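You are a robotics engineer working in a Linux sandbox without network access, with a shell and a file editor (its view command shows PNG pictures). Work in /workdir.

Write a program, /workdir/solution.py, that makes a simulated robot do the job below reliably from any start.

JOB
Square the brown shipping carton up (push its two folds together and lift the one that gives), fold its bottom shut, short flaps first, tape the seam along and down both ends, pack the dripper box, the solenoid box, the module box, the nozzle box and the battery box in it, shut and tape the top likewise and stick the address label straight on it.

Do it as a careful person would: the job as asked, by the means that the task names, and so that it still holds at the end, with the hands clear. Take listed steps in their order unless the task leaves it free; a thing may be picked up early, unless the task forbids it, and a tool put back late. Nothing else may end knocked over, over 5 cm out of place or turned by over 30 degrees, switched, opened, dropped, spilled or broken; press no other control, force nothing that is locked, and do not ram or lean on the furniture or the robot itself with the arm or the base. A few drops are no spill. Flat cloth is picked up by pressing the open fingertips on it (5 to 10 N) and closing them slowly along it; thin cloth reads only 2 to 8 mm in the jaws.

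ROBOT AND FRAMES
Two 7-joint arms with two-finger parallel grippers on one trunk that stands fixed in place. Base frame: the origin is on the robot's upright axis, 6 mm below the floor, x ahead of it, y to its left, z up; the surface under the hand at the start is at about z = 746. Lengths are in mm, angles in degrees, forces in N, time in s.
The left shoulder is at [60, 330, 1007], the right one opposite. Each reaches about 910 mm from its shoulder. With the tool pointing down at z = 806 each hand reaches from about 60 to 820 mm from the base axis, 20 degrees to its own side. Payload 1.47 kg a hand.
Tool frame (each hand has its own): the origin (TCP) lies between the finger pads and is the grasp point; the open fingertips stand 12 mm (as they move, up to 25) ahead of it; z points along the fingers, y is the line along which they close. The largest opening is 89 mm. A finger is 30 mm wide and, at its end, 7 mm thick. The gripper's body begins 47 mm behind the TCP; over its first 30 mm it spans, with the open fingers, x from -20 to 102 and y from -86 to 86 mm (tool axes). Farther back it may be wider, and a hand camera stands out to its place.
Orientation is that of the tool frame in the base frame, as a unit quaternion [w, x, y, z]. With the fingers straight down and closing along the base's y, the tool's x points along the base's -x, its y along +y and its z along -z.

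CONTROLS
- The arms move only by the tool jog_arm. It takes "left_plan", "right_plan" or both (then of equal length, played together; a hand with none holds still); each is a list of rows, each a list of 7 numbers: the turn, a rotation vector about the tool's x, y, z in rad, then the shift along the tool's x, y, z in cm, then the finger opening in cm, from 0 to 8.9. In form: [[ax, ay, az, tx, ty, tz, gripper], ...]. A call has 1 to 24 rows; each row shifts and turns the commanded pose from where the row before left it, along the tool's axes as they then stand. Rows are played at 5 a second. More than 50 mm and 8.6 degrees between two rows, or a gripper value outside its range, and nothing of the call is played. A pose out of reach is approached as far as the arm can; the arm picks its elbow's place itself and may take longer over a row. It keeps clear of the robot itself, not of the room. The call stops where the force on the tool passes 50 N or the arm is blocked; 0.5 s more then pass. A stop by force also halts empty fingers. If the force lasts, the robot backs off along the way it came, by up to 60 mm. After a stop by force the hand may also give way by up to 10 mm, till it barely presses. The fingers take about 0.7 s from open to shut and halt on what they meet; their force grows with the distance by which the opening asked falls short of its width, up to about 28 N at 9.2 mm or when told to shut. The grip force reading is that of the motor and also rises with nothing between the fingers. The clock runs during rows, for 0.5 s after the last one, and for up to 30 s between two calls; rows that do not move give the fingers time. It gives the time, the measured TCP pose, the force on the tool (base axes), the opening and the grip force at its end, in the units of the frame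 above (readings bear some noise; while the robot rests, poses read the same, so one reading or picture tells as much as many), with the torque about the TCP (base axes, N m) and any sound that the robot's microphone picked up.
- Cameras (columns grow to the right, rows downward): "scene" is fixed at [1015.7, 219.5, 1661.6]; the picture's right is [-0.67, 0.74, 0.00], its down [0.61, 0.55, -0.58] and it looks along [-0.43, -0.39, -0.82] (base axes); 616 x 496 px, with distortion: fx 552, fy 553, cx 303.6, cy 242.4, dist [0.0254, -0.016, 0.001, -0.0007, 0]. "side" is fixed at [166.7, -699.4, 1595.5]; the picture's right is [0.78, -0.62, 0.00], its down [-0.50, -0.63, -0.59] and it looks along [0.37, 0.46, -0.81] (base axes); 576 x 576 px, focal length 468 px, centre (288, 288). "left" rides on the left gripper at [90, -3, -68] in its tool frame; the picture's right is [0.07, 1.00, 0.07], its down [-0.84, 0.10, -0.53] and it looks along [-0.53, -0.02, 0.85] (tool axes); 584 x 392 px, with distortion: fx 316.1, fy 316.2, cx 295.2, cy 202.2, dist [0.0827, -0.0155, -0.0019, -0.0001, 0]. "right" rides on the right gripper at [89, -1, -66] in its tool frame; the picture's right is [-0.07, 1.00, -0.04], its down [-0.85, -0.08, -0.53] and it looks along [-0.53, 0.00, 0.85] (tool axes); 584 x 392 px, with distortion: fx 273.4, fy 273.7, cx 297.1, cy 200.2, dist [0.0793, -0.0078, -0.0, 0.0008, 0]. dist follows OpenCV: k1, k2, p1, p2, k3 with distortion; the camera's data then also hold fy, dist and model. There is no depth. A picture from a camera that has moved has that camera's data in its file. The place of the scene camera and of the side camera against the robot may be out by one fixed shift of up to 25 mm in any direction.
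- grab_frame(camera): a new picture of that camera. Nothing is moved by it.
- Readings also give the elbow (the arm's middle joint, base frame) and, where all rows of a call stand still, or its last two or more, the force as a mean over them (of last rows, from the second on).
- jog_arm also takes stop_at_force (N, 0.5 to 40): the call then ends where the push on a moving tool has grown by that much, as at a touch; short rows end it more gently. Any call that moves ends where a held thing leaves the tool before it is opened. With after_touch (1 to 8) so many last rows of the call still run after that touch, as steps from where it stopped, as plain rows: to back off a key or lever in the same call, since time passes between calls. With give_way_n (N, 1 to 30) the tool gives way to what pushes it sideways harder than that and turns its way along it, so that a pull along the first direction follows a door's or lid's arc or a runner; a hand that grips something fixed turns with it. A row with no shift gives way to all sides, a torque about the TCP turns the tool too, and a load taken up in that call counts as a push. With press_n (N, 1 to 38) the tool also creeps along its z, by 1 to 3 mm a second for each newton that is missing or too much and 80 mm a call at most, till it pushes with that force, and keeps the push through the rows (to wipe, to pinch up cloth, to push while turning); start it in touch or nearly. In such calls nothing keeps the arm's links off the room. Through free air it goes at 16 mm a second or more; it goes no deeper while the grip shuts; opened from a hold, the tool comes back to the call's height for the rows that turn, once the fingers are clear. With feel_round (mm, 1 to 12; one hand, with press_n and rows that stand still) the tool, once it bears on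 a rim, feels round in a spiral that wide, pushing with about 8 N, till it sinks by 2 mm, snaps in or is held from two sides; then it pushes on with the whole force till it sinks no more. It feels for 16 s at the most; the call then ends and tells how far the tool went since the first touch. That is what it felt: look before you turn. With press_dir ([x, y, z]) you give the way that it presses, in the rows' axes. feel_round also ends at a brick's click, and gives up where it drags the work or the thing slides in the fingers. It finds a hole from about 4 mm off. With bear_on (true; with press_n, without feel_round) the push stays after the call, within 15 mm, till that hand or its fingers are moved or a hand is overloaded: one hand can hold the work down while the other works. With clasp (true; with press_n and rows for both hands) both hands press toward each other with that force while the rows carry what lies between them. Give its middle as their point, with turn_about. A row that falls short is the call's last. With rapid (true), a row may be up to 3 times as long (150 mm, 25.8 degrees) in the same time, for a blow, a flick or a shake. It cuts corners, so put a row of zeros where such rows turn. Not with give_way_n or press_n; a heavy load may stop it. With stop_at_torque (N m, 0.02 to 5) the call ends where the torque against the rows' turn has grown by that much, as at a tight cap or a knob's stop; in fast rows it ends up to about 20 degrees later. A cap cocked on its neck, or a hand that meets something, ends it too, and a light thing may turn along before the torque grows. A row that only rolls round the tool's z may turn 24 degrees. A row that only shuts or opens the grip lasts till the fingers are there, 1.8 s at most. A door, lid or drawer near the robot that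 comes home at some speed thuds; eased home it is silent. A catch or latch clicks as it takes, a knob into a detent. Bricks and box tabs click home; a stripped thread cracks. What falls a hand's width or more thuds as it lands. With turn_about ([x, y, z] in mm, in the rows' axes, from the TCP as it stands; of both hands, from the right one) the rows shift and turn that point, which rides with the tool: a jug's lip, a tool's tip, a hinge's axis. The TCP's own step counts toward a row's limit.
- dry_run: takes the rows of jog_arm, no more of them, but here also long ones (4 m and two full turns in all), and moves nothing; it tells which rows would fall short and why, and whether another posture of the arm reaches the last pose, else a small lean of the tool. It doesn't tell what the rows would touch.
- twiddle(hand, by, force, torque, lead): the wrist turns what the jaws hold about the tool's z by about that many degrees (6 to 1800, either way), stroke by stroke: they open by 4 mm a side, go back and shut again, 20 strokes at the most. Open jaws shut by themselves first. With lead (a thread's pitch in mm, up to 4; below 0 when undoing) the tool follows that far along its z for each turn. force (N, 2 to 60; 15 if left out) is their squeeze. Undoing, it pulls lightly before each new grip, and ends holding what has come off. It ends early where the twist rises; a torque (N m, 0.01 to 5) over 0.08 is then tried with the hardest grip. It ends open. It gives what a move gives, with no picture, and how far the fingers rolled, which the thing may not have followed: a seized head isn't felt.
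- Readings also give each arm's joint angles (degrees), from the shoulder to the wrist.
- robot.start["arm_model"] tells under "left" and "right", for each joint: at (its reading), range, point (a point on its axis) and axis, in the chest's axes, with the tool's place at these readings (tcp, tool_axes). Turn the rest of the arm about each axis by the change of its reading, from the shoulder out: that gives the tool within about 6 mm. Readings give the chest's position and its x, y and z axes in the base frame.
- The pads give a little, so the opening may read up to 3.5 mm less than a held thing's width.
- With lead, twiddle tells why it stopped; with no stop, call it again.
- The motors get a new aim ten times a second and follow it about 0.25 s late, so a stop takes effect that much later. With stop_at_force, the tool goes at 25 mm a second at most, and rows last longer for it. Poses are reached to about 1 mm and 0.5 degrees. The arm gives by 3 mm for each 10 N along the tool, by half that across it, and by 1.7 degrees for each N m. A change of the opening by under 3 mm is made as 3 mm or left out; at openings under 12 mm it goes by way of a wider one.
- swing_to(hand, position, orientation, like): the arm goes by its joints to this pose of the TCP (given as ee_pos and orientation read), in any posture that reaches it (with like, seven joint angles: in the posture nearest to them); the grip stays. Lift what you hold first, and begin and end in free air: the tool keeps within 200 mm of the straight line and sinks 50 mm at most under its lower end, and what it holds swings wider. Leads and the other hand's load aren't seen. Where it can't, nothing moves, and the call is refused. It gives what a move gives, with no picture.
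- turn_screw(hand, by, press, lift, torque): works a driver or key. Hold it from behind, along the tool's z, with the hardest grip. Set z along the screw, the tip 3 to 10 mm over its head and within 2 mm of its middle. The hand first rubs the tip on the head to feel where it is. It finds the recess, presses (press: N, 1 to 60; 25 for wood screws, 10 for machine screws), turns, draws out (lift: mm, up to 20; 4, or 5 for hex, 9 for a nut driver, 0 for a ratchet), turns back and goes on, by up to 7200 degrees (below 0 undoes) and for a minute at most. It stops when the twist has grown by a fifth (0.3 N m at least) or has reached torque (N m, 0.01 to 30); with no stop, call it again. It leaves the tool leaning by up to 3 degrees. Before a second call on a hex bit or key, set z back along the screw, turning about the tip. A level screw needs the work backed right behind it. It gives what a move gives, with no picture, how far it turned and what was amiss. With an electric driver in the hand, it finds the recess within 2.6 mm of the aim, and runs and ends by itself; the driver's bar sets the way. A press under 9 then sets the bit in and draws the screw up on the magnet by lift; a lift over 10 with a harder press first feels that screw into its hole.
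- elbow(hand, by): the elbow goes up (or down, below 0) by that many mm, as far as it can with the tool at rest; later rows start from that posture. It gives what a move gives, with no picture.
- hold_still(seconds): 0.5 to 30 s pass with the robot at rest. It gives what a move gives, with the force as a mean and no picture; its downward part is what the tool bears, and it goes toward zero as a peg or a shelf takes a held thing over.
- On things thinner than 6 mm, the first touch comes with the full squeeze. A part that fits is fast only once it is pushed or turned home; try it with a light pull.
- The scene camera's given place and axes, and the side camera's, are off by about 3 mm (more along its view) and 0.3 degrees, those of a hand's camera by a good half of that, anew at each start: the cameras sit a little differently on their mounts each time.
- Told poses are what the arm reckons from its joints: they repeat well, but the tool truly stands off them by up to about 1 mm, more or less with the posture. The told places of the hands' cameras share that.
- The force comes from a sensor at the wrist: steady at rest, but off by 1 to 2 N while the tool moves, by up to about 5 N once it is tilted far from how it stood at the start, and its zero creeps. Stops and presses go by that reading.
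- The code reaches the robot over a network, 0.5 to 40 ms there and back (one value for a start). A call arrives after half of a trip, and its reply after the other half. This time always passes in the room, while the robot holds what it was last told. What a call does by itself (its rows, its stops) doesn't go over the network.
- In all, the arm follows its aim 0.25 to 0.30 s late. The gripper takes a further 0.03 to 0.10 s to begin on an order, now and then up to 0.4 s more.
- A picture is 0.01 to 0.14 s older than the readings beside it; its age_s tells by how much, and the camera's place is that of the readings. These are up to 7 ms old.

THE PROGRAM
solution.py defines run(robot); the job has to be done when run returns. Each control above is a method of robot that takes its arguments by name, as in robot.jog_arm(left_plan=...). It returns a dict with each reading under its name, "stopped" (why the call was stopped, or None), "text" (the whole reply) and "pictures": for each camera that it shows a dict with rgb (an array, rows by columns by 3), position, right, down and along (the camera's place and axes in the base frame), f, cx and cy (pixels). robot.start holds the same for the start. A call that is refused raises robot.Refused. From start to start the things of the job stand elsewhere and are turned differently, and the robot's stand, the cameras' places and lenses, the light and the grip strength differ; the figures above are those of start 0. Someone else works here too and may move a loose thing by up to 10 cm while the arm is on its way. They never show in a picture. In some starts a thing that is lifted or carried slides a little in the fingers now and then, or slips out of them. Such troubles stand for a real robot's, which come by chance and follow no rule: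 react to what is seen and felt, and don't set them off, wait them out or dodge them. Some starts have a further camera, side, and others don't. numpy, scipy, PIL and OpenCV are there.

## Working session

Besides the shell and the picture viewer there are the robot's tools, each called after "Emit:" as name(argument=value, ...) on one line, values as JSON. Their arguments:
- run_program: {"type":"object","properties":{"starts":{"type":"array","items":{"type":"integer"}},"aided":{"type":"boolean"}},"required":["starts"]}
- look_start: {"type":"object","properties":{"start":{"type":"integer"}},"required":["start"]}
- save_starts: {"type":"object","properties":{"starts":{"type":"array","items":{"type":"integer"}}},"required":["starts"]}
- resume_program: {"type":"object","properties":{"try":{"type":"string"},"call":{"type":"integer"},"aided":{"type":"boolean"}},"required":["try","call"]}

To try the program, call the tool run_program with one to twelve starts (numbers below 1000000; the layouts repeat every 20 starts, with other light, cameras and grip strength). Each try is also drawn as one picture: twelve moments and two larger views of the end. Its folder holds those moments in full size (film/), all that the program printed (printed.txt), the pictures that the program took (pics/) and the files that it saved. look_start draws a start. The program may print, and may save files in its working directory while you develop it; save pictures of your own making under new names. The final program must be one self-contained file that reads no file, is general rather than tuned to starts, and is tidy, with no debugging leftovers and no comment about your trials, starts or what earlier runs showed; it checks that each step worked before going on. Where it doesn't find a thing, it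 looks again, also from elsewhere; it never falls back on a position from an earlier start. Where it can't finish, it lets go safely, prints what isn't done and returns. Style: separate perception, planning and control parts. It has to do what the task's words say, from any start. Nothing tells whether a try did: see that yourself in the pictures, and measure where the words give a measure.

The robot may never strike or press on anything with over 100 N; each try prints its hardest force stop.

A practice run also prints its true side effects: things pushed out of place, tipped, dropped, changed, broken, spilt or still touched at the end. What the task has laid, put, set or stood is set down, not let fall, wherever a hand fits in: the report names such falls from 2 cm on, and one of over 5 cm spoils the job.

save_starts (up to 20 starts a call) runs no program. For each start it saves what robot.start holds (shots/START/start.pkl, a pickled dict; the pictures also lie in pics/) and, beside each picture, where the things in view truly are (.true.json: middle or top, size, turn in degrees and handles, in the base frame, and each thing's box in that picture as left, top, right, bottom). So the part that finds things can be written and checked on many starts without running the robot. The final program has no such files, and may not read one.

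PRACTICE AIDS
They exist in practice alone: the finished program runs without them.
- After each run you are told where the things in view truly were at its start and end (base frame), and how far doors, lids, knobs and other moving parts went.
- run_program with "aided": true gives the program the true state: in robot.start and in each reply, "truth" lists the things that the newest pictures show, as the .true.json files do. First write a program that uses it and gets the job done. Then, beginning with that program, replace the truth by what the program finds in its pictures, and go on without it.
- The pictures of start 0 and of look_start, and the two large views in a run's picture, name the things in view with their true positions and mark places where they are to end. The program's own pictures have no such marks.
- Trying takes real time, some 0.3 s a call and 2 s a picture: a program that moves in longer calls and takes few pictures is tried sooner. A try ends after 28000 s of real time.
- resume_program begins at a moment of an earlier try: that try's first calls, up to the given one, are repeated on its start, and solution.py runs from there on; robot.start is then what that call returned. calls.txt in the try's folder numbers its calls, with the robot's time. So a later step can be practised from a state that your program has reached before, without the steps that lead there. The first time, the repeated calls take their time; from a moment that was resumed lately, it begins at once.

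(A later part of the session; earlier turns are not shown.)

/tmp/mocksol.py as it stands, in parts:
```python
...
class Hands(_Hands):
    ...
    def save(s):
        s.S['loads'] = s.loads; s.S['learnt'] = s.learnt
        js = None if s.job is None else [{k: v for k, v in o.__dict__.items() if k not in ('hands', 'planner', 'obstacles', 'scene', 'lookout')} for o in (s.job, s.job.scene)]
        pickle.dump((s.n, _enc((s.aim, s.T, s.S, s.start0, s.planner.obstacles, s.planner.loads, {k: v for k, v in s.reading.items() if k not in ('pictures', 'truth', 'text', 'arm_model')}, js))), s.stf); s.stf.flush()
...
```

Emit:
run_program(starts=[500,501,502,503,504,505])

```text
start 500: the program ran to its end; ended at 870 s after 530 calls; force stops 0; side effects: none; picture: runs/105_start500/film.png
truly, at the start (base frame, mm): brown shipping carton middle [554.0, -223.0, 748.0], turned -100.0 degrees; dripper box middle [459.0, -5.0, 765.0], turned 74.0 degrees; brown shipping carton inside top [515.0, -216.0, 840.0], turned -100.0 degrees; solenoid box middle [717.0, 179.0, 767.0], turned -53.0 degrees; module box middle [593.0, 73.0, 762.0], turned 146.0 degrees; nozzle box middle [610.0, -58.0, 760.0], turned 171.0 degrees; battery box middle [484.0, 100.0, 757.0], turned 109.0 degrees; address label middle [750.0, -39.0, 821.0], turned -84.0 degrees; brown shipping carton left bottom flap middle [471.0, -188.0, 755.0], turned to 0.0 degrees (shut 90.0, open 0.0); brown shipping carton front bottom flap middle [464.0, -207.0, 748.0], turned to 0.0 degrees (shut 90.0, open 0.0); brown shipping carton left wall middle [557.0, -203.0, 755.0], turned to 2.0 degrees (shut 90.0, open 0.0); brown shipping carton back bottom flap middle [433.0, -384.0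, 758.0], turned to 0.0 degrees (shut 90.0, open 0.0); brown shipping carton right bottom flap middle [434.0, -405.0, 751.0], turned to -0.0 degrees (shut 90.0, open 0.0); brown shipping carton back wall middle [523.0, -400.0, 758.0], turned to 178.0 degrees (shut 90.0, open 0.0); brown shipping carton right wall middle [520.0, -420.0, 751.0], turned to 2.0 degrees (shut 90.0, open 0.0); brown shipping carton left top flap middle [644.0, -218.0, 755.0], turned to 0.0 degrees (shut 90.0, open 0.0)
truly, at the end (base frame, mm): brown shipping carton middle [576.0, -222.0, 794.0], turned -85.0 degrees; dripper box middle [527.0, -167.0, 772.0], turned -85.0 degrees; brown shipping carton inside top [484.0, -231.0, 754.0], turned -85.0 degrees; solenoid box middle [539.0, -255.0, 774.0], turned -83.0 degrees; module box middle [456.0, -177.0, 769.0], turned -85.0 degrees; nozzle box middle [462.0, -260.0, 767.0], turned -88.0 degrees; battery box middle [529.0, -172.0, 801.0], turned -85.0 degrees; address label middle [439.0, -237.0, 841.0], turned -175.0 degrees; brown shipping carton back top flap middle [438.0, -233.0, 839.0], turned to 90.2 degrees (shut 90.0, open 0.0); brown shipping carton left top flap middle [478.0, -164.0, 835.0], turned to 89.9 degrees (shut 90.0, open 0.0); brown shipping carton front top flap middle [530.0, -226.0, 839.0], turned to 90.2 degrees (shut 90.0, open 0.0); brown shipping carton right top flap middle [491.0, -295.0, 835.0], turned to 89.9 degrees (shut 90.0, open 0.0); brown shipping carton left wall middle [474.0, -118.0, 794.0], turned to 90.6 degrees (shut 90.0, open 0.0); brown shipping carton back wall middle [393.0, -237.0, 794.0], turned to 89.4 degrees (shut 90.0, open 0.0); brown shipping carton left bottom flap middle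 [478.0, -164.0, 752.0], turned to 89.7 degrees (shut 90.0, open 0.0); brown shipping carton back bottom flap middle [438.0, -233.0, 748.0], turned to 90.0 degrees (shut 90.0, open 0.0)
truly, parts that move: brown shipping carton left bottom flap turns from 90 (shut) to 0 (open) degrees: 0 at the start, 0 to 113.9 on the way, 89.7 at the end; brown shipping carton front bottom flap turns from 90 (shut) to 0 (open) degrees: 0 at the start, 0 to 90.3 on the way, 90 at the end; brown shipping carton left wall turns from 90 (shut) to 0 (open) degrees: 2 at the start, 2 to 135 on the way, 90.6 at the end; brown shipping carton back bottom flap turns from 90 (shut) to 0 (open) degrees: 0 at the start, -0.9 to 90.3 on the way, 90 at the end; brown shipping carton right bottom flap turns from 90 (shut) to 0 (open) degrees: -0 at the start, -0.4 to 117.8 on the way, 89.7 at the end; brown shipping carton back wall turns from 90 (shut) to 0 (open) degrees: 178 at the start, 45 to 178 on the way, 89.4 at the end; brown shipping carton right wall turns from 90 (shut) to 0 (open) degrees: 2 at the start, 2 to 135 on the way, 90.6 at the end; brown shipping carton left top flap turns from 90 (shut) to 0 (open) degrees: 0 at the start, -0.1 to 98.1 on the way, 89.9 at the end
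the carton is packed, taped and labelled

start 501: the program ran to its end; ended at 1232 s after 674 calls; force stops 0; side effects: none; picture: runs/105_start501/film.png
truly, at the start (base frame, mm): brown shipping carton middle [401.0, -197.0, 737.0], turned -103.0 degrees; dripper box middle [300.0, -6.0, 754.0], turned 99.0 degrees; brown shipping carton inside top [363.0, -188.0, 829.0], turned -103.0 degrees; solenoid box middle [373.0, -3.0, 756.0], turned 80.0 degrees; module box middle [399.0, 205.0, 751.0], turned 153.0 degrees; nozzle box middle [310.0, 227.0, 749.0], turned -1.0 degrees; battery box middle [580.0, -64.0, 746.0], turned 138.0 degrees; address label middle [575.0, 93.0, 810.0], turned -90.0 degrees; brown shipping carton left wall middle [406.0, -177.0, 744.0], turned to 2.0 degrees (shut 90.0, open 0.0); brown shipping carton left top flap middle [491.0, -197.0, 744.0], turned to 0.0 degrees (shut 90.0, open 0.0); brown shipping carton front top flap middle [490.0, -217.0, 737.0], turned to 0.0 degrees (shut 90.0, open 0.0); label feeder middle [601.0, 94.0, 773.0], turned -90.0 degrees; brown shipping carton back wall middle [361.0, -372.0, 747.0], turned to 178.0 degrees (shut 90.0, open 0.0); brown shipping carton back top flap middle [450.0, -392.0, 747.0], turned to 0.0 degrees (shut 90.0, open 0.0); brown shipping carton left bottom flap middle [320.0, -157.0, 744.0], turned to 0.0 degrees (shut 90.0, open 0.0); brown shipping carton right wall middle [356.0, -392.0, 740.0], turned to 2.0 degrees (shut 90.0, open 0.0)
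truly, at the end (base frame, mm): brown shipping carton middle [576.0, -214.0, 782.0], turned -81.0 degrees; dripper box middle [532.0, -159.0, 761.0], turned -81.0 degrees; brown shipping carton inside top [485.0, -228.0, 743.0], turned -81.0 degrees; solenoid box middle [547.0, -250.0, 763.0], turned -79.0 degrees; nozzle box middle [491.0, -286.0, 757.0], turned 100.0 degrees; battery box middle [536.0, -172.0, 791.0], turned -81.0 degrees; address label middle [443.0, -233.0, 830.0], turned -171.0 degrees; brown shipping carton back top flap middle [440.0, -234.0, 828.0], turned to 90.2 degrees (shut 90.0, open 0.0); brown shipping carton left top flap middle [475.0, -162.0, 824.0], turned to 89.9 degrees (shut 90.0, open 0.0); brown shipping carton front top flap middle [531.0, -221.0, 828.0], turned to 90.2 degrees (shut 90.0, open 0.0); brown shipping carton right top flap middle [496.0, -293.0, 824.0], turned to 89.9 degrees (shut 90.0, open 0.0); brown shipping carton left wall middle [468.0, -117.0, 782.0], turned to 90.3 degrees (shut 90.0, open 0.0); brown shipping carton back wall middle [394.0, -241.0, 783.0], turned to 89.7 degrees (shut 90.0, open 0.0); brown shipping carton left bottom flap middle [475.0, -162.0, 741.0], turned to 89.7 degrees (shut 90.0, open 0.0); brown shipping carton back bottom flap middle [440.0, -234.0, 737.0], turned to 90.0 degrees (shut 90.0, open 0.0); brown shipping carton right wall middle [502.0, -338.0, 782.0], turned to 90.3 degrees (shut 90.0, open 0.0)
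truly, parts that move: brown shipping carton left wall turns from 90 (shut) to 0 (open) degrees: 2 at the start, 2 to 135 on the way, 90.3 at the end; brown shipping carton left top flap turns from 90 (shut) to 0 (open) degrees: 0 at the start, 0 to 98.7 on the way, 89.9 at the end; brown shipping carton front top flap turns from 90 (shut) to 0 (open) degrees: 0 at the start, -3.2 to 90.3 on the way, 90.2 at the end; brown shipping carton back wall turns from 90 (shut) to 0 (open) degrees: 178 at the start, 45 to 178 on the way, 89.7 at the end; brown shipping carton back top flap turns from 90 (shut) to 0 (open) degrees: 0 at the start, -0.1 to 90.3 on the way, 90.2 at the end; brown shipping carton left bottom flap turns from 90 (shut) to 0 (open) degrees: 0 at the start, -0.1 to 116.4 on the way, 89.7 at the end; brown shipping carton right wall turns from 90 (shut) to 0 (open) degrees: 2 at the start, 2 to 135 on the way, 90.3 at the end; brown shipping carton right top flap turns from 90 (shut) to 0 (open) degrees: -0 at the start, -0.8 to 98.9 on the way, 89.9 at the end
trying again: the dripper has slipped out of the fingers
trying again: the battery does not come to stand where it should
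the carton is packed, taped and labelled

start 502: the program ran to its end; ended at 1081 s after 650 calls; force stops 0; side effects: none; picture: runs/105_start502/film.png
truly, at the start (base frame, mm): brown shipping carton middle [443.0, -189.0, 732.0], turned -88.0 degrees; dripper box middle [364.0, 100.0, 750.0], turned -92.0 degrees; brown shipping carton inside top [403.0, -190.0, 824.0], turned -88.0 degrees; solenoid box middle [390.0, 282.0, 752.0], turned 84.0 degrees; module box middle [434.0, 75.0, 747.0], turned 68.0 degrees; nozzle box middle [558.0, 97.0, 745.0], turned -40.0 degrees; battery box middle [467.0, 176.0, 741.0], turned 158.0 degrees; address label middle [687.0, 145.0, 806.0], turned -102.0 degrees; brown shipping carton left wall middle [442.0, -169.0, 739.0], turned to 2.0 degrees (shut 90.0, open 0.0); brown shipping carton left bottom flap middle [354.0, -172.0, 739.0], turned to 0.0 degrees (shut 90.0, open 0.0); brown shipping carton front bottom flap middle [351.0, -193.0, 732.0], turned to 0.0 degrees (shut 90.0, open 0.0); brown shipping carton left top flap middle [529.0, -165.0, 739.0], turned to 0.0 degrees (shut 90.0, open 0.0); brown shipping carton front top flap middle [534.0, -185.0, 732.0], turned to 0.0 degrees (shut 90.0, open 0.0); brown shipping carton back wall middle [450.0, -369.0, 742.0], turned to 178.0 degrees (shut 90.0, open 0.0); brown shipping carton back bottom flap middle [359.0, -372.0, 742.0], turned to 0.0 degrees (shut 90.0, open 0.0); brown shipping carton back top flap middle [541.0, -365.0, 742.0], turned to 0.0 degrees (shut 90.0, open 0.0)
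truly, at the end (base frame, mm): brown shipping carton middle [575.0, -197.0, 778.0], turned -84.0 degrees; dripper box middle [537.0, -143.0, 762.0], turned -85.0 degrees; brown shipping carton inside top [484.0, -207.0, 738.0], turned -84.0 degrees; solenoid box middle [545.0, -266.0, 759.0], turned 98.0 degrees; module box middle [444.0, -144.0, 754.0], turned -81.0 degrees; nozzle box middle [454.0, -235.0, 752.0], turned -84.0 degrees; battery box middle [454.0, -233.0, 778.0], turned 95.0 degrees; address label middle [442.0, -213.0, 825.0], turned -174.0 degrees; brown shipping carton back top flap middle [438.0, -213.0, 823.0], turned to 90.2 degrees (shut 90.0, open 0.0); brown shipping carton left top flap middle [477.0, -142.0, 820.0], turned to 89.9 degrees (shut 90.0, open 0.0); brown shipping carton front top flap middle [530.0, -202.0, 823.0], turned to 90.2 degrees (shut 90.0, open 0.0); brown shipping carton right top flap middle [491.0, -273.0, 820.0], turned to 89.9 degrees (shut 90.0, open 0.0); brown shipping carton left wall middle [472.0, -96.0, 778.0], turned to 89.8 degrees (shut 90.0, open 0.0); brown shipping carton back wall middle [393.0, -218.0, 778.0], turned to 90.2 degrees (shut 90.0, open 0.0); brown shipping carton left bottom flap middle [477.0, -142.0, 736.0], turned to 89.7 degrees (shut 90.0, open 0.0); brown shipping carton back bottom flap middle [438.0, -213.0, 732.0], turned to 90.0 degrees (shut 90.0, open 0.0)
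truly, parts that move: brown shipping carton left wall turns from 90 (shut) to 0 (open) degrees: 2 at the start, 2 to 135 on the way, 89.8 at the end; brown shipping carton left bottom flap turns from 90 (shut) to 0 (open) degrees: 0 at the start, 0 to 118.6 on the way, 89.7 at the end; brown shipping carton front bottom flap turns from 90 (shut) to 0 (open) degrees: 0 at the start, 0 to 90.3 on the way, 90 at the end; brown shipping carton left top flap turns from 90 (shut) to 0 (open) degrees: 0 at the start, 0 to 98.3 on the way, 89.9 at the end; brown shipping carton front top flap turns from 90 (shut) to 0 (open) degrees: 0 at the start, -0.9 to 90.3 on the way, 90.2 at the end; brown shipping carton back wall turns from 90 (shut) to 0 (open) degrees: 178 at the start, 45 to 178 on the way, 90.2 at the end; brown shipping carton back bottom flap turns from 90 (shut) to 0 (open) degrees: 0 at the start, -1.4 to 90.3 on the way, 90 at the end; brown shipping carton back top flap turns from 90 (shut) to 0 (open) degrees: 0 at the start, 0 to 90.3 on the way, 90.2 at the end
trying again: the dripper has slipped out of the fingers
trying again: the dripper has slipped out of the fingers
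trying again: there is no way to take the dripper box
trying again: the dripper does not come to stand where it should
trying again: the gun has slipped out of the fingers
the carton is packed, taped and labelled

start 503: the program ran to its end; ended at 921 s after 576 calls; force stops 0; side effects: none; picture: runs/105_start503/film.png
truly, at the start (base frame, mm): brown shipping carton middle [497.0, -46.0, 741.0], turned -62.0 degrees; dripper box middle [673.0, 161.0, 761.0], turned 104.0 degrees; brown shipping carton inside top [462.0, -64.0, 833.0], turned -62.0 degrees; solenoid box middle [487.0, 274.0, 763.0], turned -43.0 degrees; module box middle [341.0, 185.0, 758.0], turned 37.0 degrees; nozzle box middle [314.0, 289.0, 755.0], turned -80.0 degrees; battery box middle [490.0, 144.0, 751.0], turned -137.0 degrees; address label middle [620.0, 275.0, 814.0], turned -79.0 degrees; brown shipping carton left bottom flap middle [410.0, -69.0, 748.0], turned to 0.0 degrees (shut 90.0, open 0.0); brown shipping carton front bottom flap middle [416.0, -88.0, 741.0], turned to 0.0 degrees (shut 90.0, open 0.0); brown shipping carton left wall middle [488.0, -28.0, 748.0], turned to 2.0 degrees (shut 90.0, open 0.0); brown shipping carton back bottom flap middle [499.0, -248.0, 751.0], turned to 0.0 degrees (shut 90.0, open 0.0); label feeder middle [645.0, 280.0, 777.0], turned -79.0 degrees; brown shipping carton left top flap middle [565.0, 12.0, 748.0], turned to 0.0 degrees (shut 90.0, open 0.0); brown shipping carton right bottom flap middle [512.0, -264.0, 744.0], turned to -0.0 degrees (shut 90.0, open 0.0); brown shipping carton back wall middle [580.0, -206.0, 751.0], turned to 178.0 degrees (shut 90.0, open 0.0)
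truly, at the end (base frame, mm): brown shipping carton middle [544.0, -158.0, 787.0], turned -85.0 degrees; dripper box middle [499.0, -102.0, 768.0], turned -84.0 degrees; brown shipping carton inside top [453.0, -166.0, 747.0], turned -85.0 degrees; solenoid box middle [406.0, -110.0, 770.0], turned 96.0 degrees; module box middle [511.0, -218.0, 765.0], turned 97.0 degrees; nozzle box middle [431.0, -191.0, 762.0], turned -86.0 degrees; battery box middle [434.0, -189.0, 790.0], turned -85.0 degrees; address label middle [408.0, -170.0, 834.0], turned -176.0 degrees; brown shipping carton left top flap middle [447.0, -100.0, 828.0], turned to 89.9 degrees (shut 90.0, open 0.0); brown shipping carton back top flap middle [406.0, -169.0, 832.0], turned to 90.2 degrees (shut 90.0, open 0.0); brown shipping carton front top flap middle [498.0, -162.0, 832.0], turned to 90.2 degrees (shut 90.0, open 0.0); brown shipping carton right top flap middle [458.0, -232.0, 828.0], turned to 89.9 degrees (shut 90.0, open 0.0); brown shipping carton left wall middle [443.0, -54.0, 787.0], turned to 90.2 degrees (shut 90.0, open 0.0); brown shipping carton back wall middle [361.0, -173.0, 787.0], turned to 89.8 degrees (shut 90.0, open 0.0); brown shipping carton left bottom flap middle [447.0, -100.0, 745.0], turned to 89.7 degrees (shut 90.0, open 0.0); brown shipping carton back bottom flap middle [406.0, -169.0, 741.0], turned to 90.0 degrees (shut 90.0, open 0.0)
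truly, parts that move: brown shipping carton left bottom flap turns from 90 (shut) to 0 (open) degrees: 0 at the start, -0.1 to 115.4 on the way, 89.7 at the end; brown shipping carton front bottom flap turns from 90 (shut) to 0 (open) degrees: 0 at the start, 0 to 90.3 on the way, 90 at the end; brown shipping carton left wall turns from 90 (shut) to 0 (open) degrees: 2 at the start, 2 to 135 on the way, 90.2 at the end; brown shipping carton back bottom flap turns from 90 (shut) to 0 (open) degrees: 0 at the start, -0.6 to 90.3 on the way, 90 at the end; brown shipping carton left top flap turns from 90 (shut) to 0 (open) degrees: 0 at the start, 0 to 97.1 on the way, 89.9 at the end; brown shipping carton right bottom flap turns from 90 (shut) to 0 (open) degrees: -0 at the start, -0 to 114.6 on the way, 89.7 at the end; brown shipping carton back wall turns from 90 (shut) to 0 (open) degrees: 178 at the start, 45 to 178 on the way, 89.8 at the end; brown shipping carton front top flap turns from 90 (shut) to 0 (open) degrees: 0 at the start, -0.9 to 90.3 on the way, 90.2 at the end
trying again: the module box is not seen between the fingers
the carton is packed, taped and labelled

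start 504: the program ran to its end; ended at 917 s after 559 calls; force stops 0; side effects: none; picture: runs/105_start504/film.png
truly, at the start (base frame, mm): brown shipping carton middle [393.0, -196.0, 751.0], turned -4.0 degrees; dripper box middle [602.0, 221.0, 769.0], turned 125.0 degrees; brown shipping carton inside top [391.0, -236.0, 842.0], turned -4.0 degrees; solenoid box middle [644.0, 5.0, 772.0], turned 178.0 degrees; module box middle [509.0, 88.0, 766.0], turned -159.0 degrees; nozzle box middle [390.0, 129.0, 764.0], turned -88.0 degrees; battery box middle [464.0, 260.0, 760.0], turned 143.0 degrees; address label middle [725.0, 95.0, 824.0], turned -93.0 degrees; brown shipping carton left wall middle [373.0, -195.0, 758.0], turned to 2.0 degrees (shut 90.0, open 0.0); brown shipping carton left bottom flap middle [368.0, -282.0, 758.0], turned to 0.0 degrees (shut 90.0, open 0.0); brown shipping carton left top flap middle [379.0, -108.0, 758.0], turned to 0.0 degrees (shut 90.0, open 0.0); brown shipping carton front bottom flap middle [388.0, -287.0, 751.0], turned to 0.0 degrees (shut 90.0, open 0.0); brown shipping carton front top flap middle [399.0, -105.0, 751.0], turned to 0.0 degrees (shut 90.0, open 0.0); brown shipping carton back wall middle [573.0, -208.0, 761.0], turned to 178.0 degrees (shut 90.0, open 0.0); brown shipping carton back bottom flap middle [567.0, -299.0, 761.0], turned to 0.0 degrees (shut 90.0, open 0.0); brown shipping carton back top flap middle [579.0, -117.0, 761.0], turned to 0.0 degrees (shut 90.0, open 0.0)
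truly, at the end (base frame, mm): brown shipping carton middle [545.0, -160.0, 796.0], turned -84.0 degrees; dripper box middle [497.0, -106.0, 777.0], turned -83.0 degrees; brown shipping carton inside top [454.0, -171.0, 757.0], turned -84.0 degrees; solenoid box middle [408.0, -118.0, 779.0], turned -82.0 degrees; module box middle [512.0, -227.0, 774.0], turned -83.0 degrees; nozzle box middle [438.0, -231.0, 772.0], turned -84.0 degrees; battery box middle [519.0, -223.0, 802.0], turned 97.0 degrees; address label middle [409.0, -174.0, 844.0], turned -174.0 degrees; brown shipping carton back top flap middle [407.0, -171.0, 842.0], turned to 90.2 degrees (shut 90.0, open 0.0); brown shipping carton left top flap middle [445.0, -103.0, 838.0], turned to 89.9 degrees (shut 90.0, open 0.0); brown shipping carton front top flap middle [500.0, -165.0, 842.0], turned to 90.2 degrees (shut 90.0, open 0.0); brown shipping carton right top flap middle [462.0, -234.0, 838.0], turned to 89.9 degrees (shut 90.0, open 0.0); brown shipping carton left wall middle [441.0, -57.0, 796.0], turned to 91.4 degrees (shut 90.0, open 0.0); brown shipping carton back wall middle [362.0, -176.0, 796.0], turned to 88.6 degrees (shut 90.0, open 0.0); brown shipping carton left bottom flap middle [445.0, -103.0, 754.0], turned to 89.7 degrees (shut 90.0, open 0.0); brown shipping carton back bottom flap middle [407.0, -171.0, 751.0], turned to 90.0 degrees (shut 90.0, open 0.0)
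truly, parts that move: brown shipping carton left wall turns from 90 (shut) to 0 (open) degrees: 2 at the start, 2 to 135 on the way, 91.4 at the end; brown shipping carton left bottom flap turns from 90 (shut) to 0 (open) degrees: 0 at the start, -0.1 to 116.8 on the way, 89.7 at the end; brown shipping carton left top flap turns from 90 (shut) to 0 (open) degrees: 0 at the start, 0 to 97.6 on the way, 89.9 at the end; brown shipping carton front bottom flap turns from 90 (shut) to 0 (open) degrees: 0 at the start, 0 to 90.3 on the way, 90 at the end; brown shipping carton front top flap turns from 90 (shut) to 0 (open) degrees: 0 at the start, -2 to 90.3 on the way, 90.2 at the end; brown shipping carton back wall turns from 90 (shut) to 0 (open) degrees: 178 at the start, 45 to 178 on the way, 88.6 at the end; brown shipping carton back bottom flap turns from 90 (shut) to 0 (open) degrees: 0 at the start, -0.4 to 90.3 on the way, 90 at the end; brown shipping carton back top flap turns from 90 (shut) to 0 (open) degrees: 0 at the start, -0.4 to 90.3 on the way, 90.2 at the end
the carton is packed, taped and labelled

start 505: the program ran to its end; ended at 975 s after 578 calls; force stops 0; side effects: none; picture: runs/105_start505/film.png
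truly, at the start (base frame, mm): brown shipping carton middle [517.0, -98.0, 732.0], turned -99.0 degrees; dripper box middle [347.0, 263.0, 750.0], turned 35.0 degrees; brown shipping carton inside top [478.0, -92.0, 824.0], turned -99.0 degrees; solenoid box middle [455.0, 98.0, 752.0], turned -31.0 degrees; module box middle [568.0, 205.0, 747.0], turned 33.0 degrees; nozzle box middle [321.0, 79.0, 745.0], turned -41.0 degrees; battery box middle [331.0, -18.0, 741.0], turned -171.0 degrees; address label middle [648.0, 110.0, 806.0], turned -90.0 degrees; brown shipping carton back bottom flap middle [399.0, -262.0, 742.0], turned to 0.0 degrees (shut 90.0, open 0.0); brown shipping carton left bottom flap middle [433.0, -65.0, 739.0], turned to 0.0 degrees (shut 90.0, open 0.0); brown shipping carton front bottom flap middle [427.0, -84.0, 732.0], turned to 0.0 degrees (shut 90.0, open 0.0); brown shipping carton back wall middle [490.0, -276.0, 742.0], turned to 178.0 degrees (shut 90.0, open 0.0); brown shipping carton right bottom flap middle [400.0, -282.0, 735.0], turned to -0.0 degrees (shut 90.0, open 0.0); brown shipping carton left wall middle [520.0, -78.0, 739.0], turned to 2.0 degrees (shut 90.0, open 0.0); brown shipping carton right wall middle [486.0, -296.0, 735.0], turned to 2.0 degrees (shut 90.0, open 0.0); label feeder middle [674.0, 110.0, 768.0], turned -90.0 degrees
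truly, at the end (base frame, mm): brown shipping carton middle [604.0, -198.0, 778.0], turned -89.0 degrees; dripper box middle [573.0, -136.0, 757.0], turned -89.0 degrees; brown shipping carton inside top [512.0, -199.0, 738.0], turned -89.0 degrees; solenoid box middle [500.0, -137.0, 759.0], turned 94.0 degrees; module box middle [564.0, -255.0, 754.0], turned 93.0 degrees; nozzle box middle [493.0, -241.0, 752.0], turned -89.0 degrees; battery box middle [567.0, -247.0, 782.0], turned -88.0 degrees; address label middle [470.0, -198.0, 825.0], turned -178.0 degrees; brown shipping carton back top flap middle [466.0, -197.0, 823.0], turned to 90.2 degrees (shut 90.0, open 0.0); brown shipping carton left top flap middle [511.0, -132.0, 820.0], turned to 89.9 degrees (shut 90.0, open 0.0); brown shipping carton front top flap middle [558.0, -198.0, 823.0], turned to 90.2 degrees (shut 90.0, open 0.0); brown shipping carton right top flap middle [514.0, -264.0, 820.0], turned to 89.9 degrees (shut 90.0, open 0.0); brown shipping carton left wall middle [510.0, -86.0, 778.0], turned to 90.7 degrees (shut 90.0, open 0.0); brown shipping carton back wall middle [420.0, -198.0, 778.0], turned to 89.3 degrees (shut 90.0, open 0.0); brown shipping carton left bottom flap middle [511.0, -132.0, 736.0], turned to 89.7 degrees (shut 90.0, open 0.0); brown shipping carton back bottom flap middle [466.0, -197.0, 732.0], turned to 90.0 degrees (shut 90.0, open 0.0)
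truly, parts that move: brown shipping carton back bottom flap turns from 90 (shut) to 0 (open) degrees: 0 at the start, -1.2 to 90.3 on the way, 90 at the end; brown shipping carton left bottom flap turns from 90 (shut) to 0 (open) degrees: 0 at the start, -0.1 to 116.9 on the way, 89.7 at the end; brown shipping carton front bottom flap turns from 90 (shut) to 0 (open) degrees: 0 at the start, 0 to 90.3 on the way, 90 at the end; brown shipping carton back wall turns from 90 (shut) to 0 (open) degrees: 178 at the start, 45 to 178 on the way, 89.3 at the end; brown shipping carton right bottom flap turns from 90 (shut) to 0 (open) degrees: -0 at the start, -0.1 to 115.9 on the way, 89.7 at the end; brown shipping carton left wall turns from 90 (shut) to 0 (open) degrees: 2 at the start, 2 to 135 on the way, 90.7 at the end; brown shipping carton right wall turns from 90 (shut) to 0 (open) degrees: 2 at the start, 2 to 135 on the way, 90.7 at the end; brown shipping carton left top flap turns from 90 (shut) to 0 (open) degrees: 0 at the start, 0 to 97.4 on the way, 89.9 at the end
trying again: the battery does not come to stand where it should
the carton is packed, taped and labelled
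```

```bash
cd /workdir; cat ends.py; python3 ends.py '105_start50[0-2]'; cp v/a.png v/a1.png; python3 ends.py '105_start50[3-5]'; cp v/a.png v/a2.png
```

```text
"""ends.py GLOB...: crops of the tape-check and label pictures of clean runs"""
from lib import *
import sys,json,glob,os
rows=[]
for d in sorted(x for g in sys.argv[1:] for x in glob.glob('runs/'+g)):
    names=sorted((f[:-5] for f in os.listdir(d+'/pics') if f.endswith('json') and 'true' not in f and not f.startswith('000')),key=lambda s:int(s.split('_')[0]))
    meta={n:json.load(open(f'{d}/pics/{n}.json')) for n in names}
    trip=[]
    for a,b,c in zip(names,names[1:],names[2:]):
        if 'left' in a and 'left' in b and 'right' in c and meta[b]['along'][1]<-.3 and meta[c]['along'][1]>.3: trip.append((a,b,c))
    if len(trip)<2: print(d,'few',trip); continue
    sel=[trip[-2] if int(trip[-1][0].split('_')[0])-int(trip[-2][0].split('_')[0])>200 else trip[-3],trip[-1]]
    o=[]
    for n in [x for t in sel for x in t]+[names[-1]]:
        im=np.array(Image.open(f'{d}/pics/{n}.png').convert('RGB'))[10:290,150:450]
        im=cv2.resize(im,(225,210),interpolation=cv2.INTER_AREA).astype(float); im=(255*(im/max(im.max(),1))**.8).astype(np.uint8)
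        cv2.putText(im,d[14:]+' '+n,(2,12),0,.4,(255,255,255)); o.append(im)
    rows.append(np.hstack(o))
Image.fromarray(np.vstack(rows)).save('v/a.png')
```

View /workdir/v/a1.png

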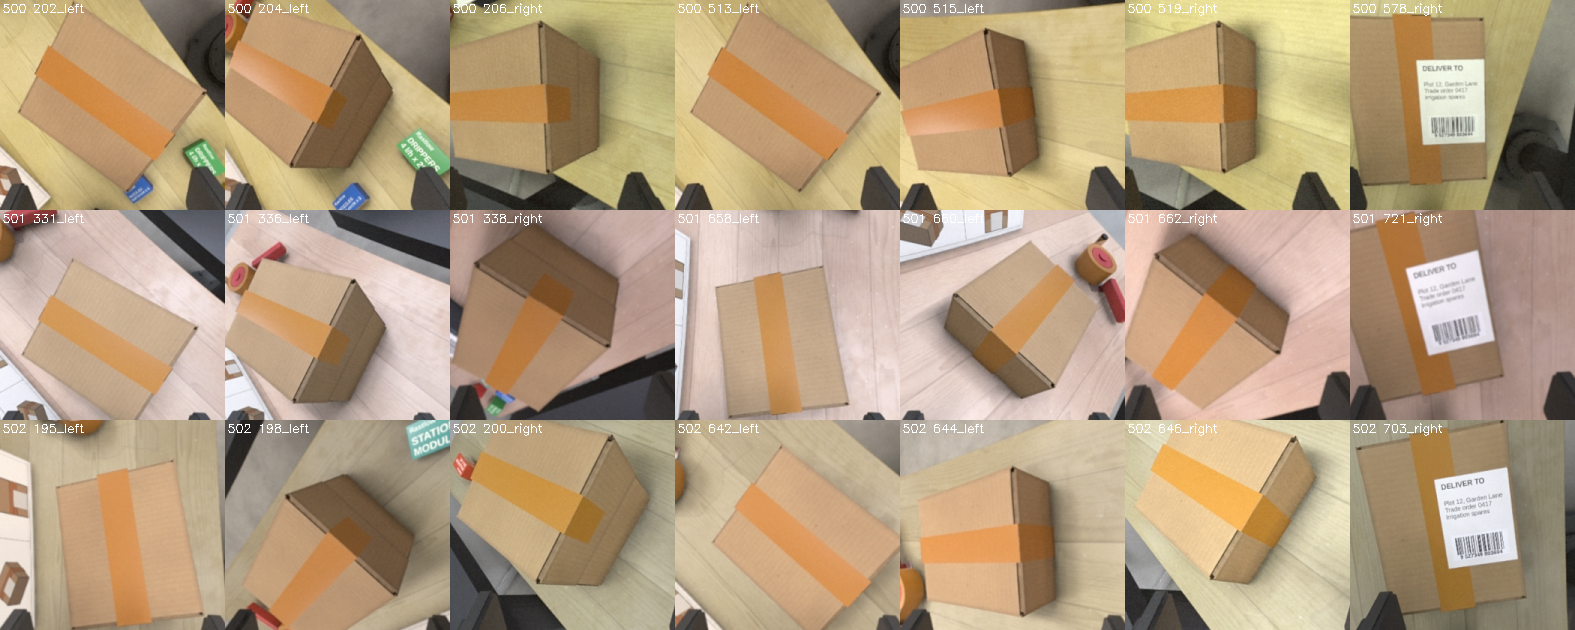

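View /workdir/v/a2.png

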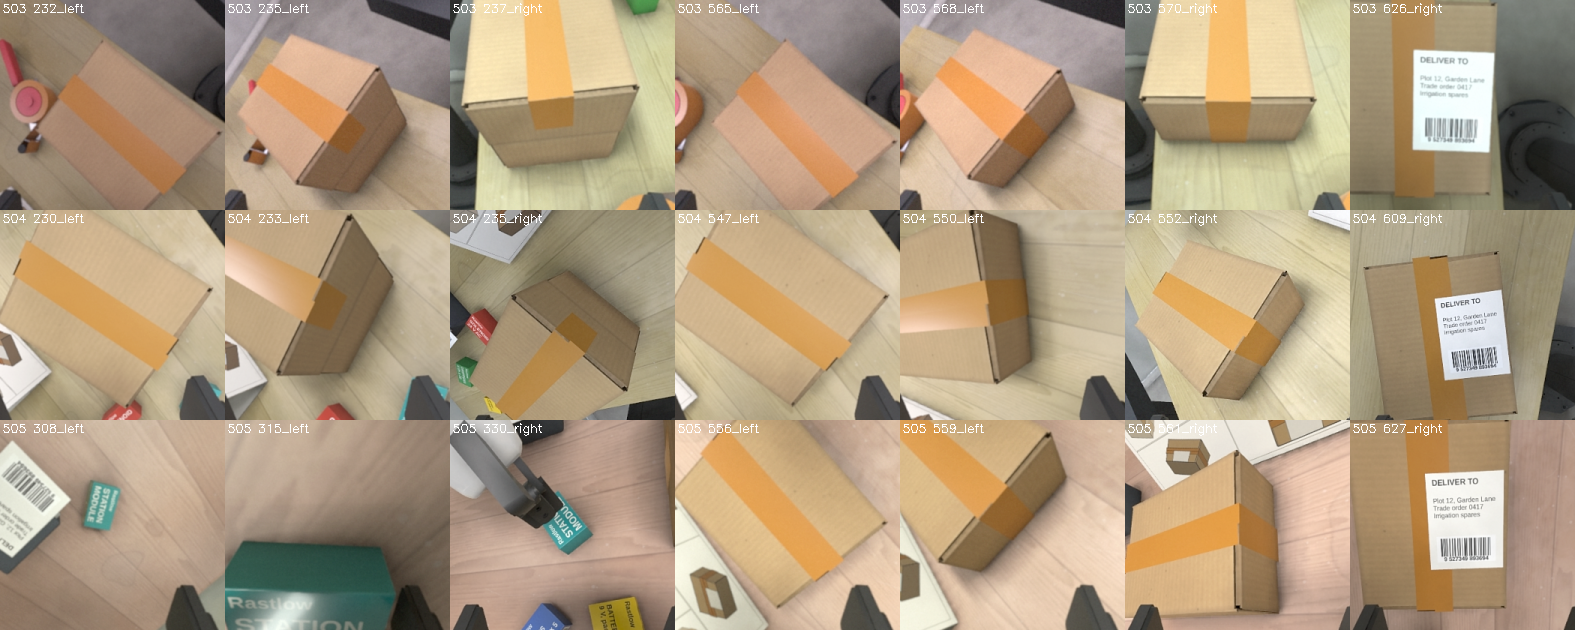

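```bash
cd /workdir && ls runs/105_start501 runs/105_start501/film; cat lp.py raw.py; grep -rl "module" runs/105_start501 --include=*.json --include=*.txt | head; python3 lp.py 105_start501 400 560; python3 lp.py 105_start505 180 240
```

```text
runs/105_start501:
calls.txt
film
film.png
pics
printed.txt
solution.py

runs/105_start501/film:
00_0s.png
01_42s.png
02_98s.png
03_125s.png
04_189s.png
05_279s.png
06_368s.png
07_532s.png
08_679s.png
09_844s.png
10_1159s.png
11_1232s.png
"""lp.py RUN [from to]: list the pictures of a clean run with where they look"""
from sv import *
run=sys.argv[1]; a,b=map(int,sys.argv[2:4]) if len(sys.argv)>2 else (1,9999)
for n in sorted((f[:-5] for f in os.listdir(f'runs/{run}/pics') if f.endswith('json') and 'true' not in f),key=lambda s:int(s.split('_')[0])):
    if a<=int(n.split('_')[0])<=b: d=json.load(open(f'runs/{run}/pics/{n}.json')); print(n.replace('_left','L').replace('_right','R'),*np.round(np.array(d['position'])/10).astype(int),end='; ')
from lib import *
import json
def raw(run,name):
    d=json.load(open(f'runs/{run}/pics/{name}.json')); d['rgb']=np.array(Image.open(f'runs/{run}/pics/{name}.png').convert('RGB')); return View(d)
if __name__=='__main__':
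    import sys; show([raw(sys.argv[1],n).rgb for n in sys.argv[2:]],3)
415L 45 -18 122; 418L 39 34 108; 420L 39 23 112; 426L 40 39 86; 440L 45 -18 121; 445L 40 20 107; 448L 40 9 111; 458R 31 25 84; 474R 43 -24 122; 476L 31 23 107; 478L 31 12 111; 484R 42 23 83; 497R 42 -24 121; 500L 59 26 107; 503L 59 15 111; 511L 51 33 83; 528L 45 -18 121; 537L 45 -18 121; 192R 39 -48 109; 194L 44 -11 120; 197L 44 10 111; 199R 41 -42 110; 222L 46 -15 121; 
```

View /workdir/runs/105_start501/film.png

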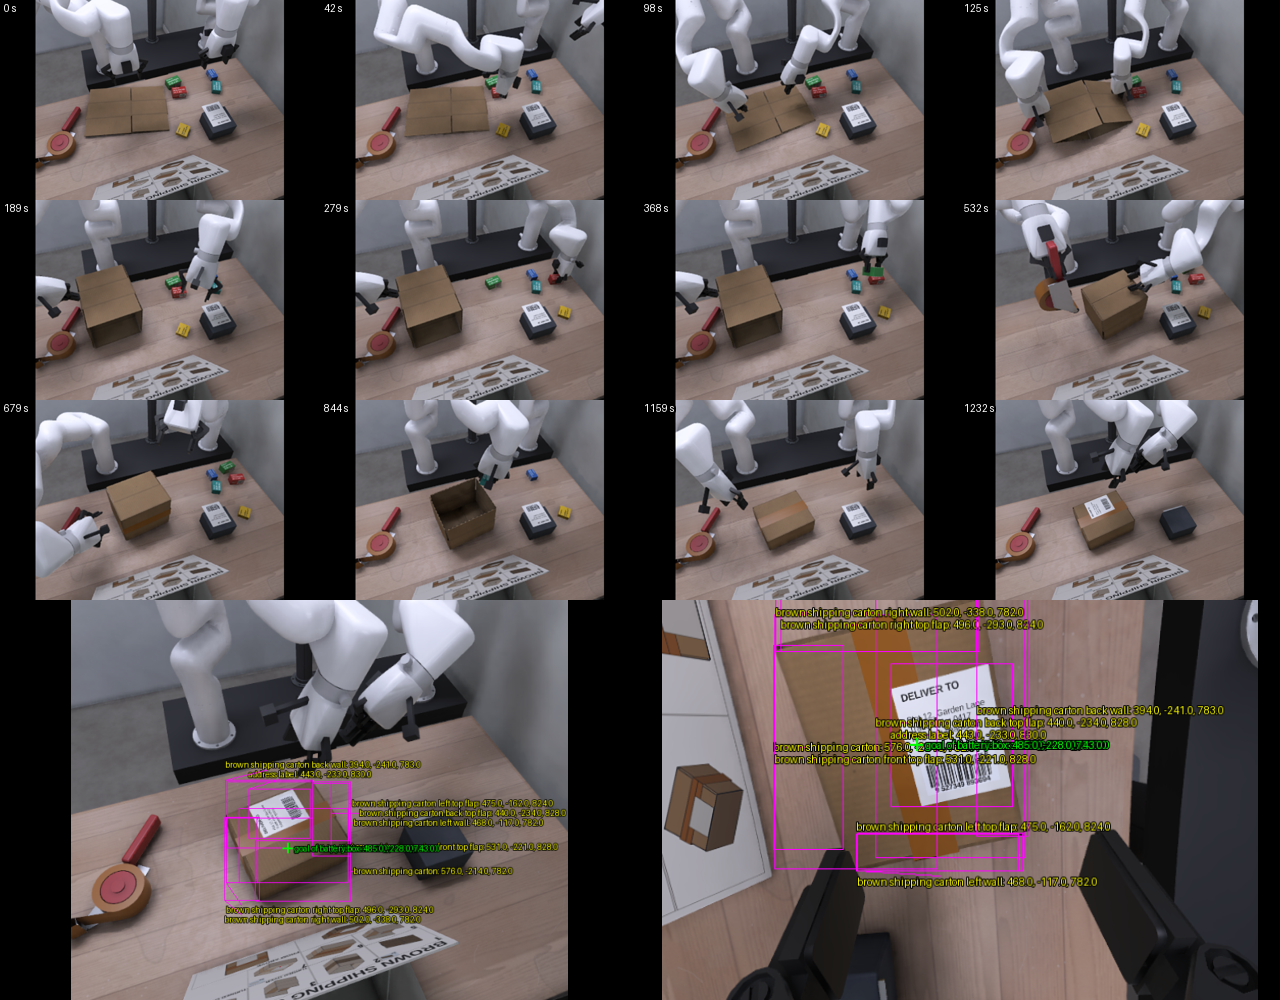

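```bash
cd /workdir && python3 - <<'E'
from PIL import Image
import numpy as np
ims=[np.array(Image.open(f'runs/105_start{r}/pics/{n}.png').convert('RGB').resize((584,392))) for r,n in [(501,'537_left'),(505,'194_left'),(505,'197_left'),(505,'199_right')]]
Image.fromarray(np.vstack([np.hstack(ims[:2]),np.hstack(ims[2:])])).save('v/chk105.png')
E
```

```text
(no output)
```

View /workdir/v/chk105.png

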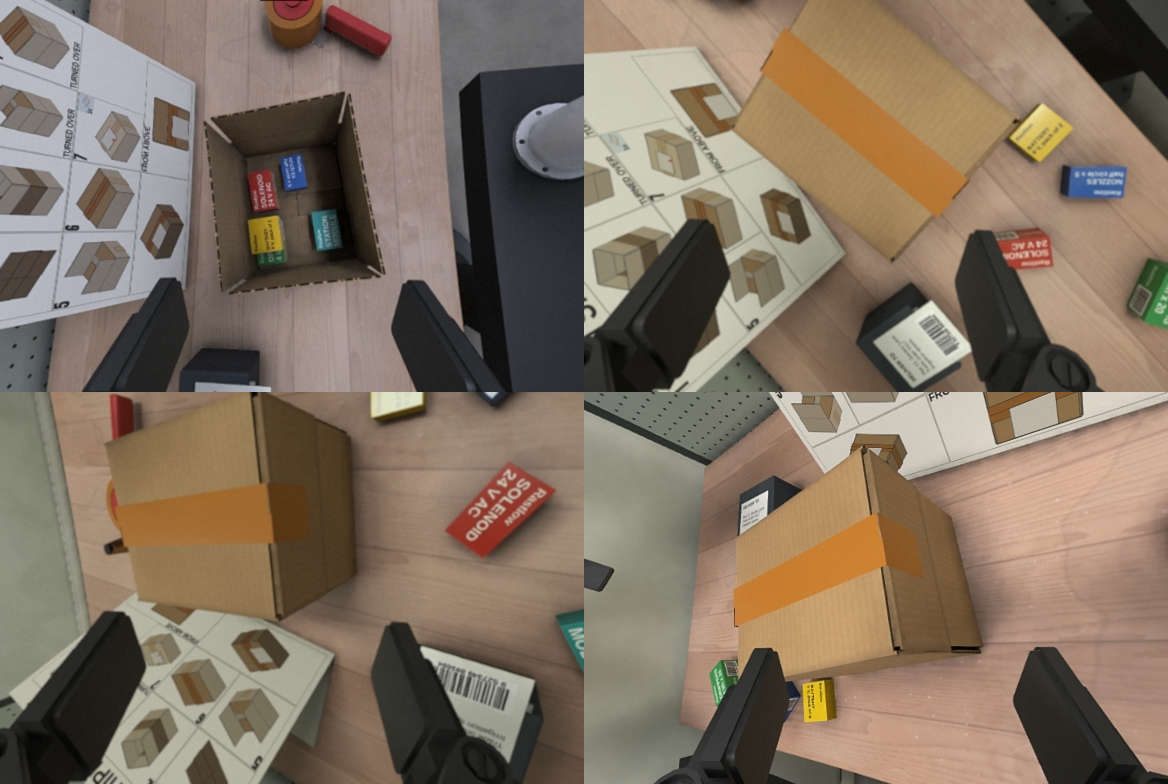

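```bash
cd /workdir && cmp solution.py final_v7.py
```

```text
(no output)
```

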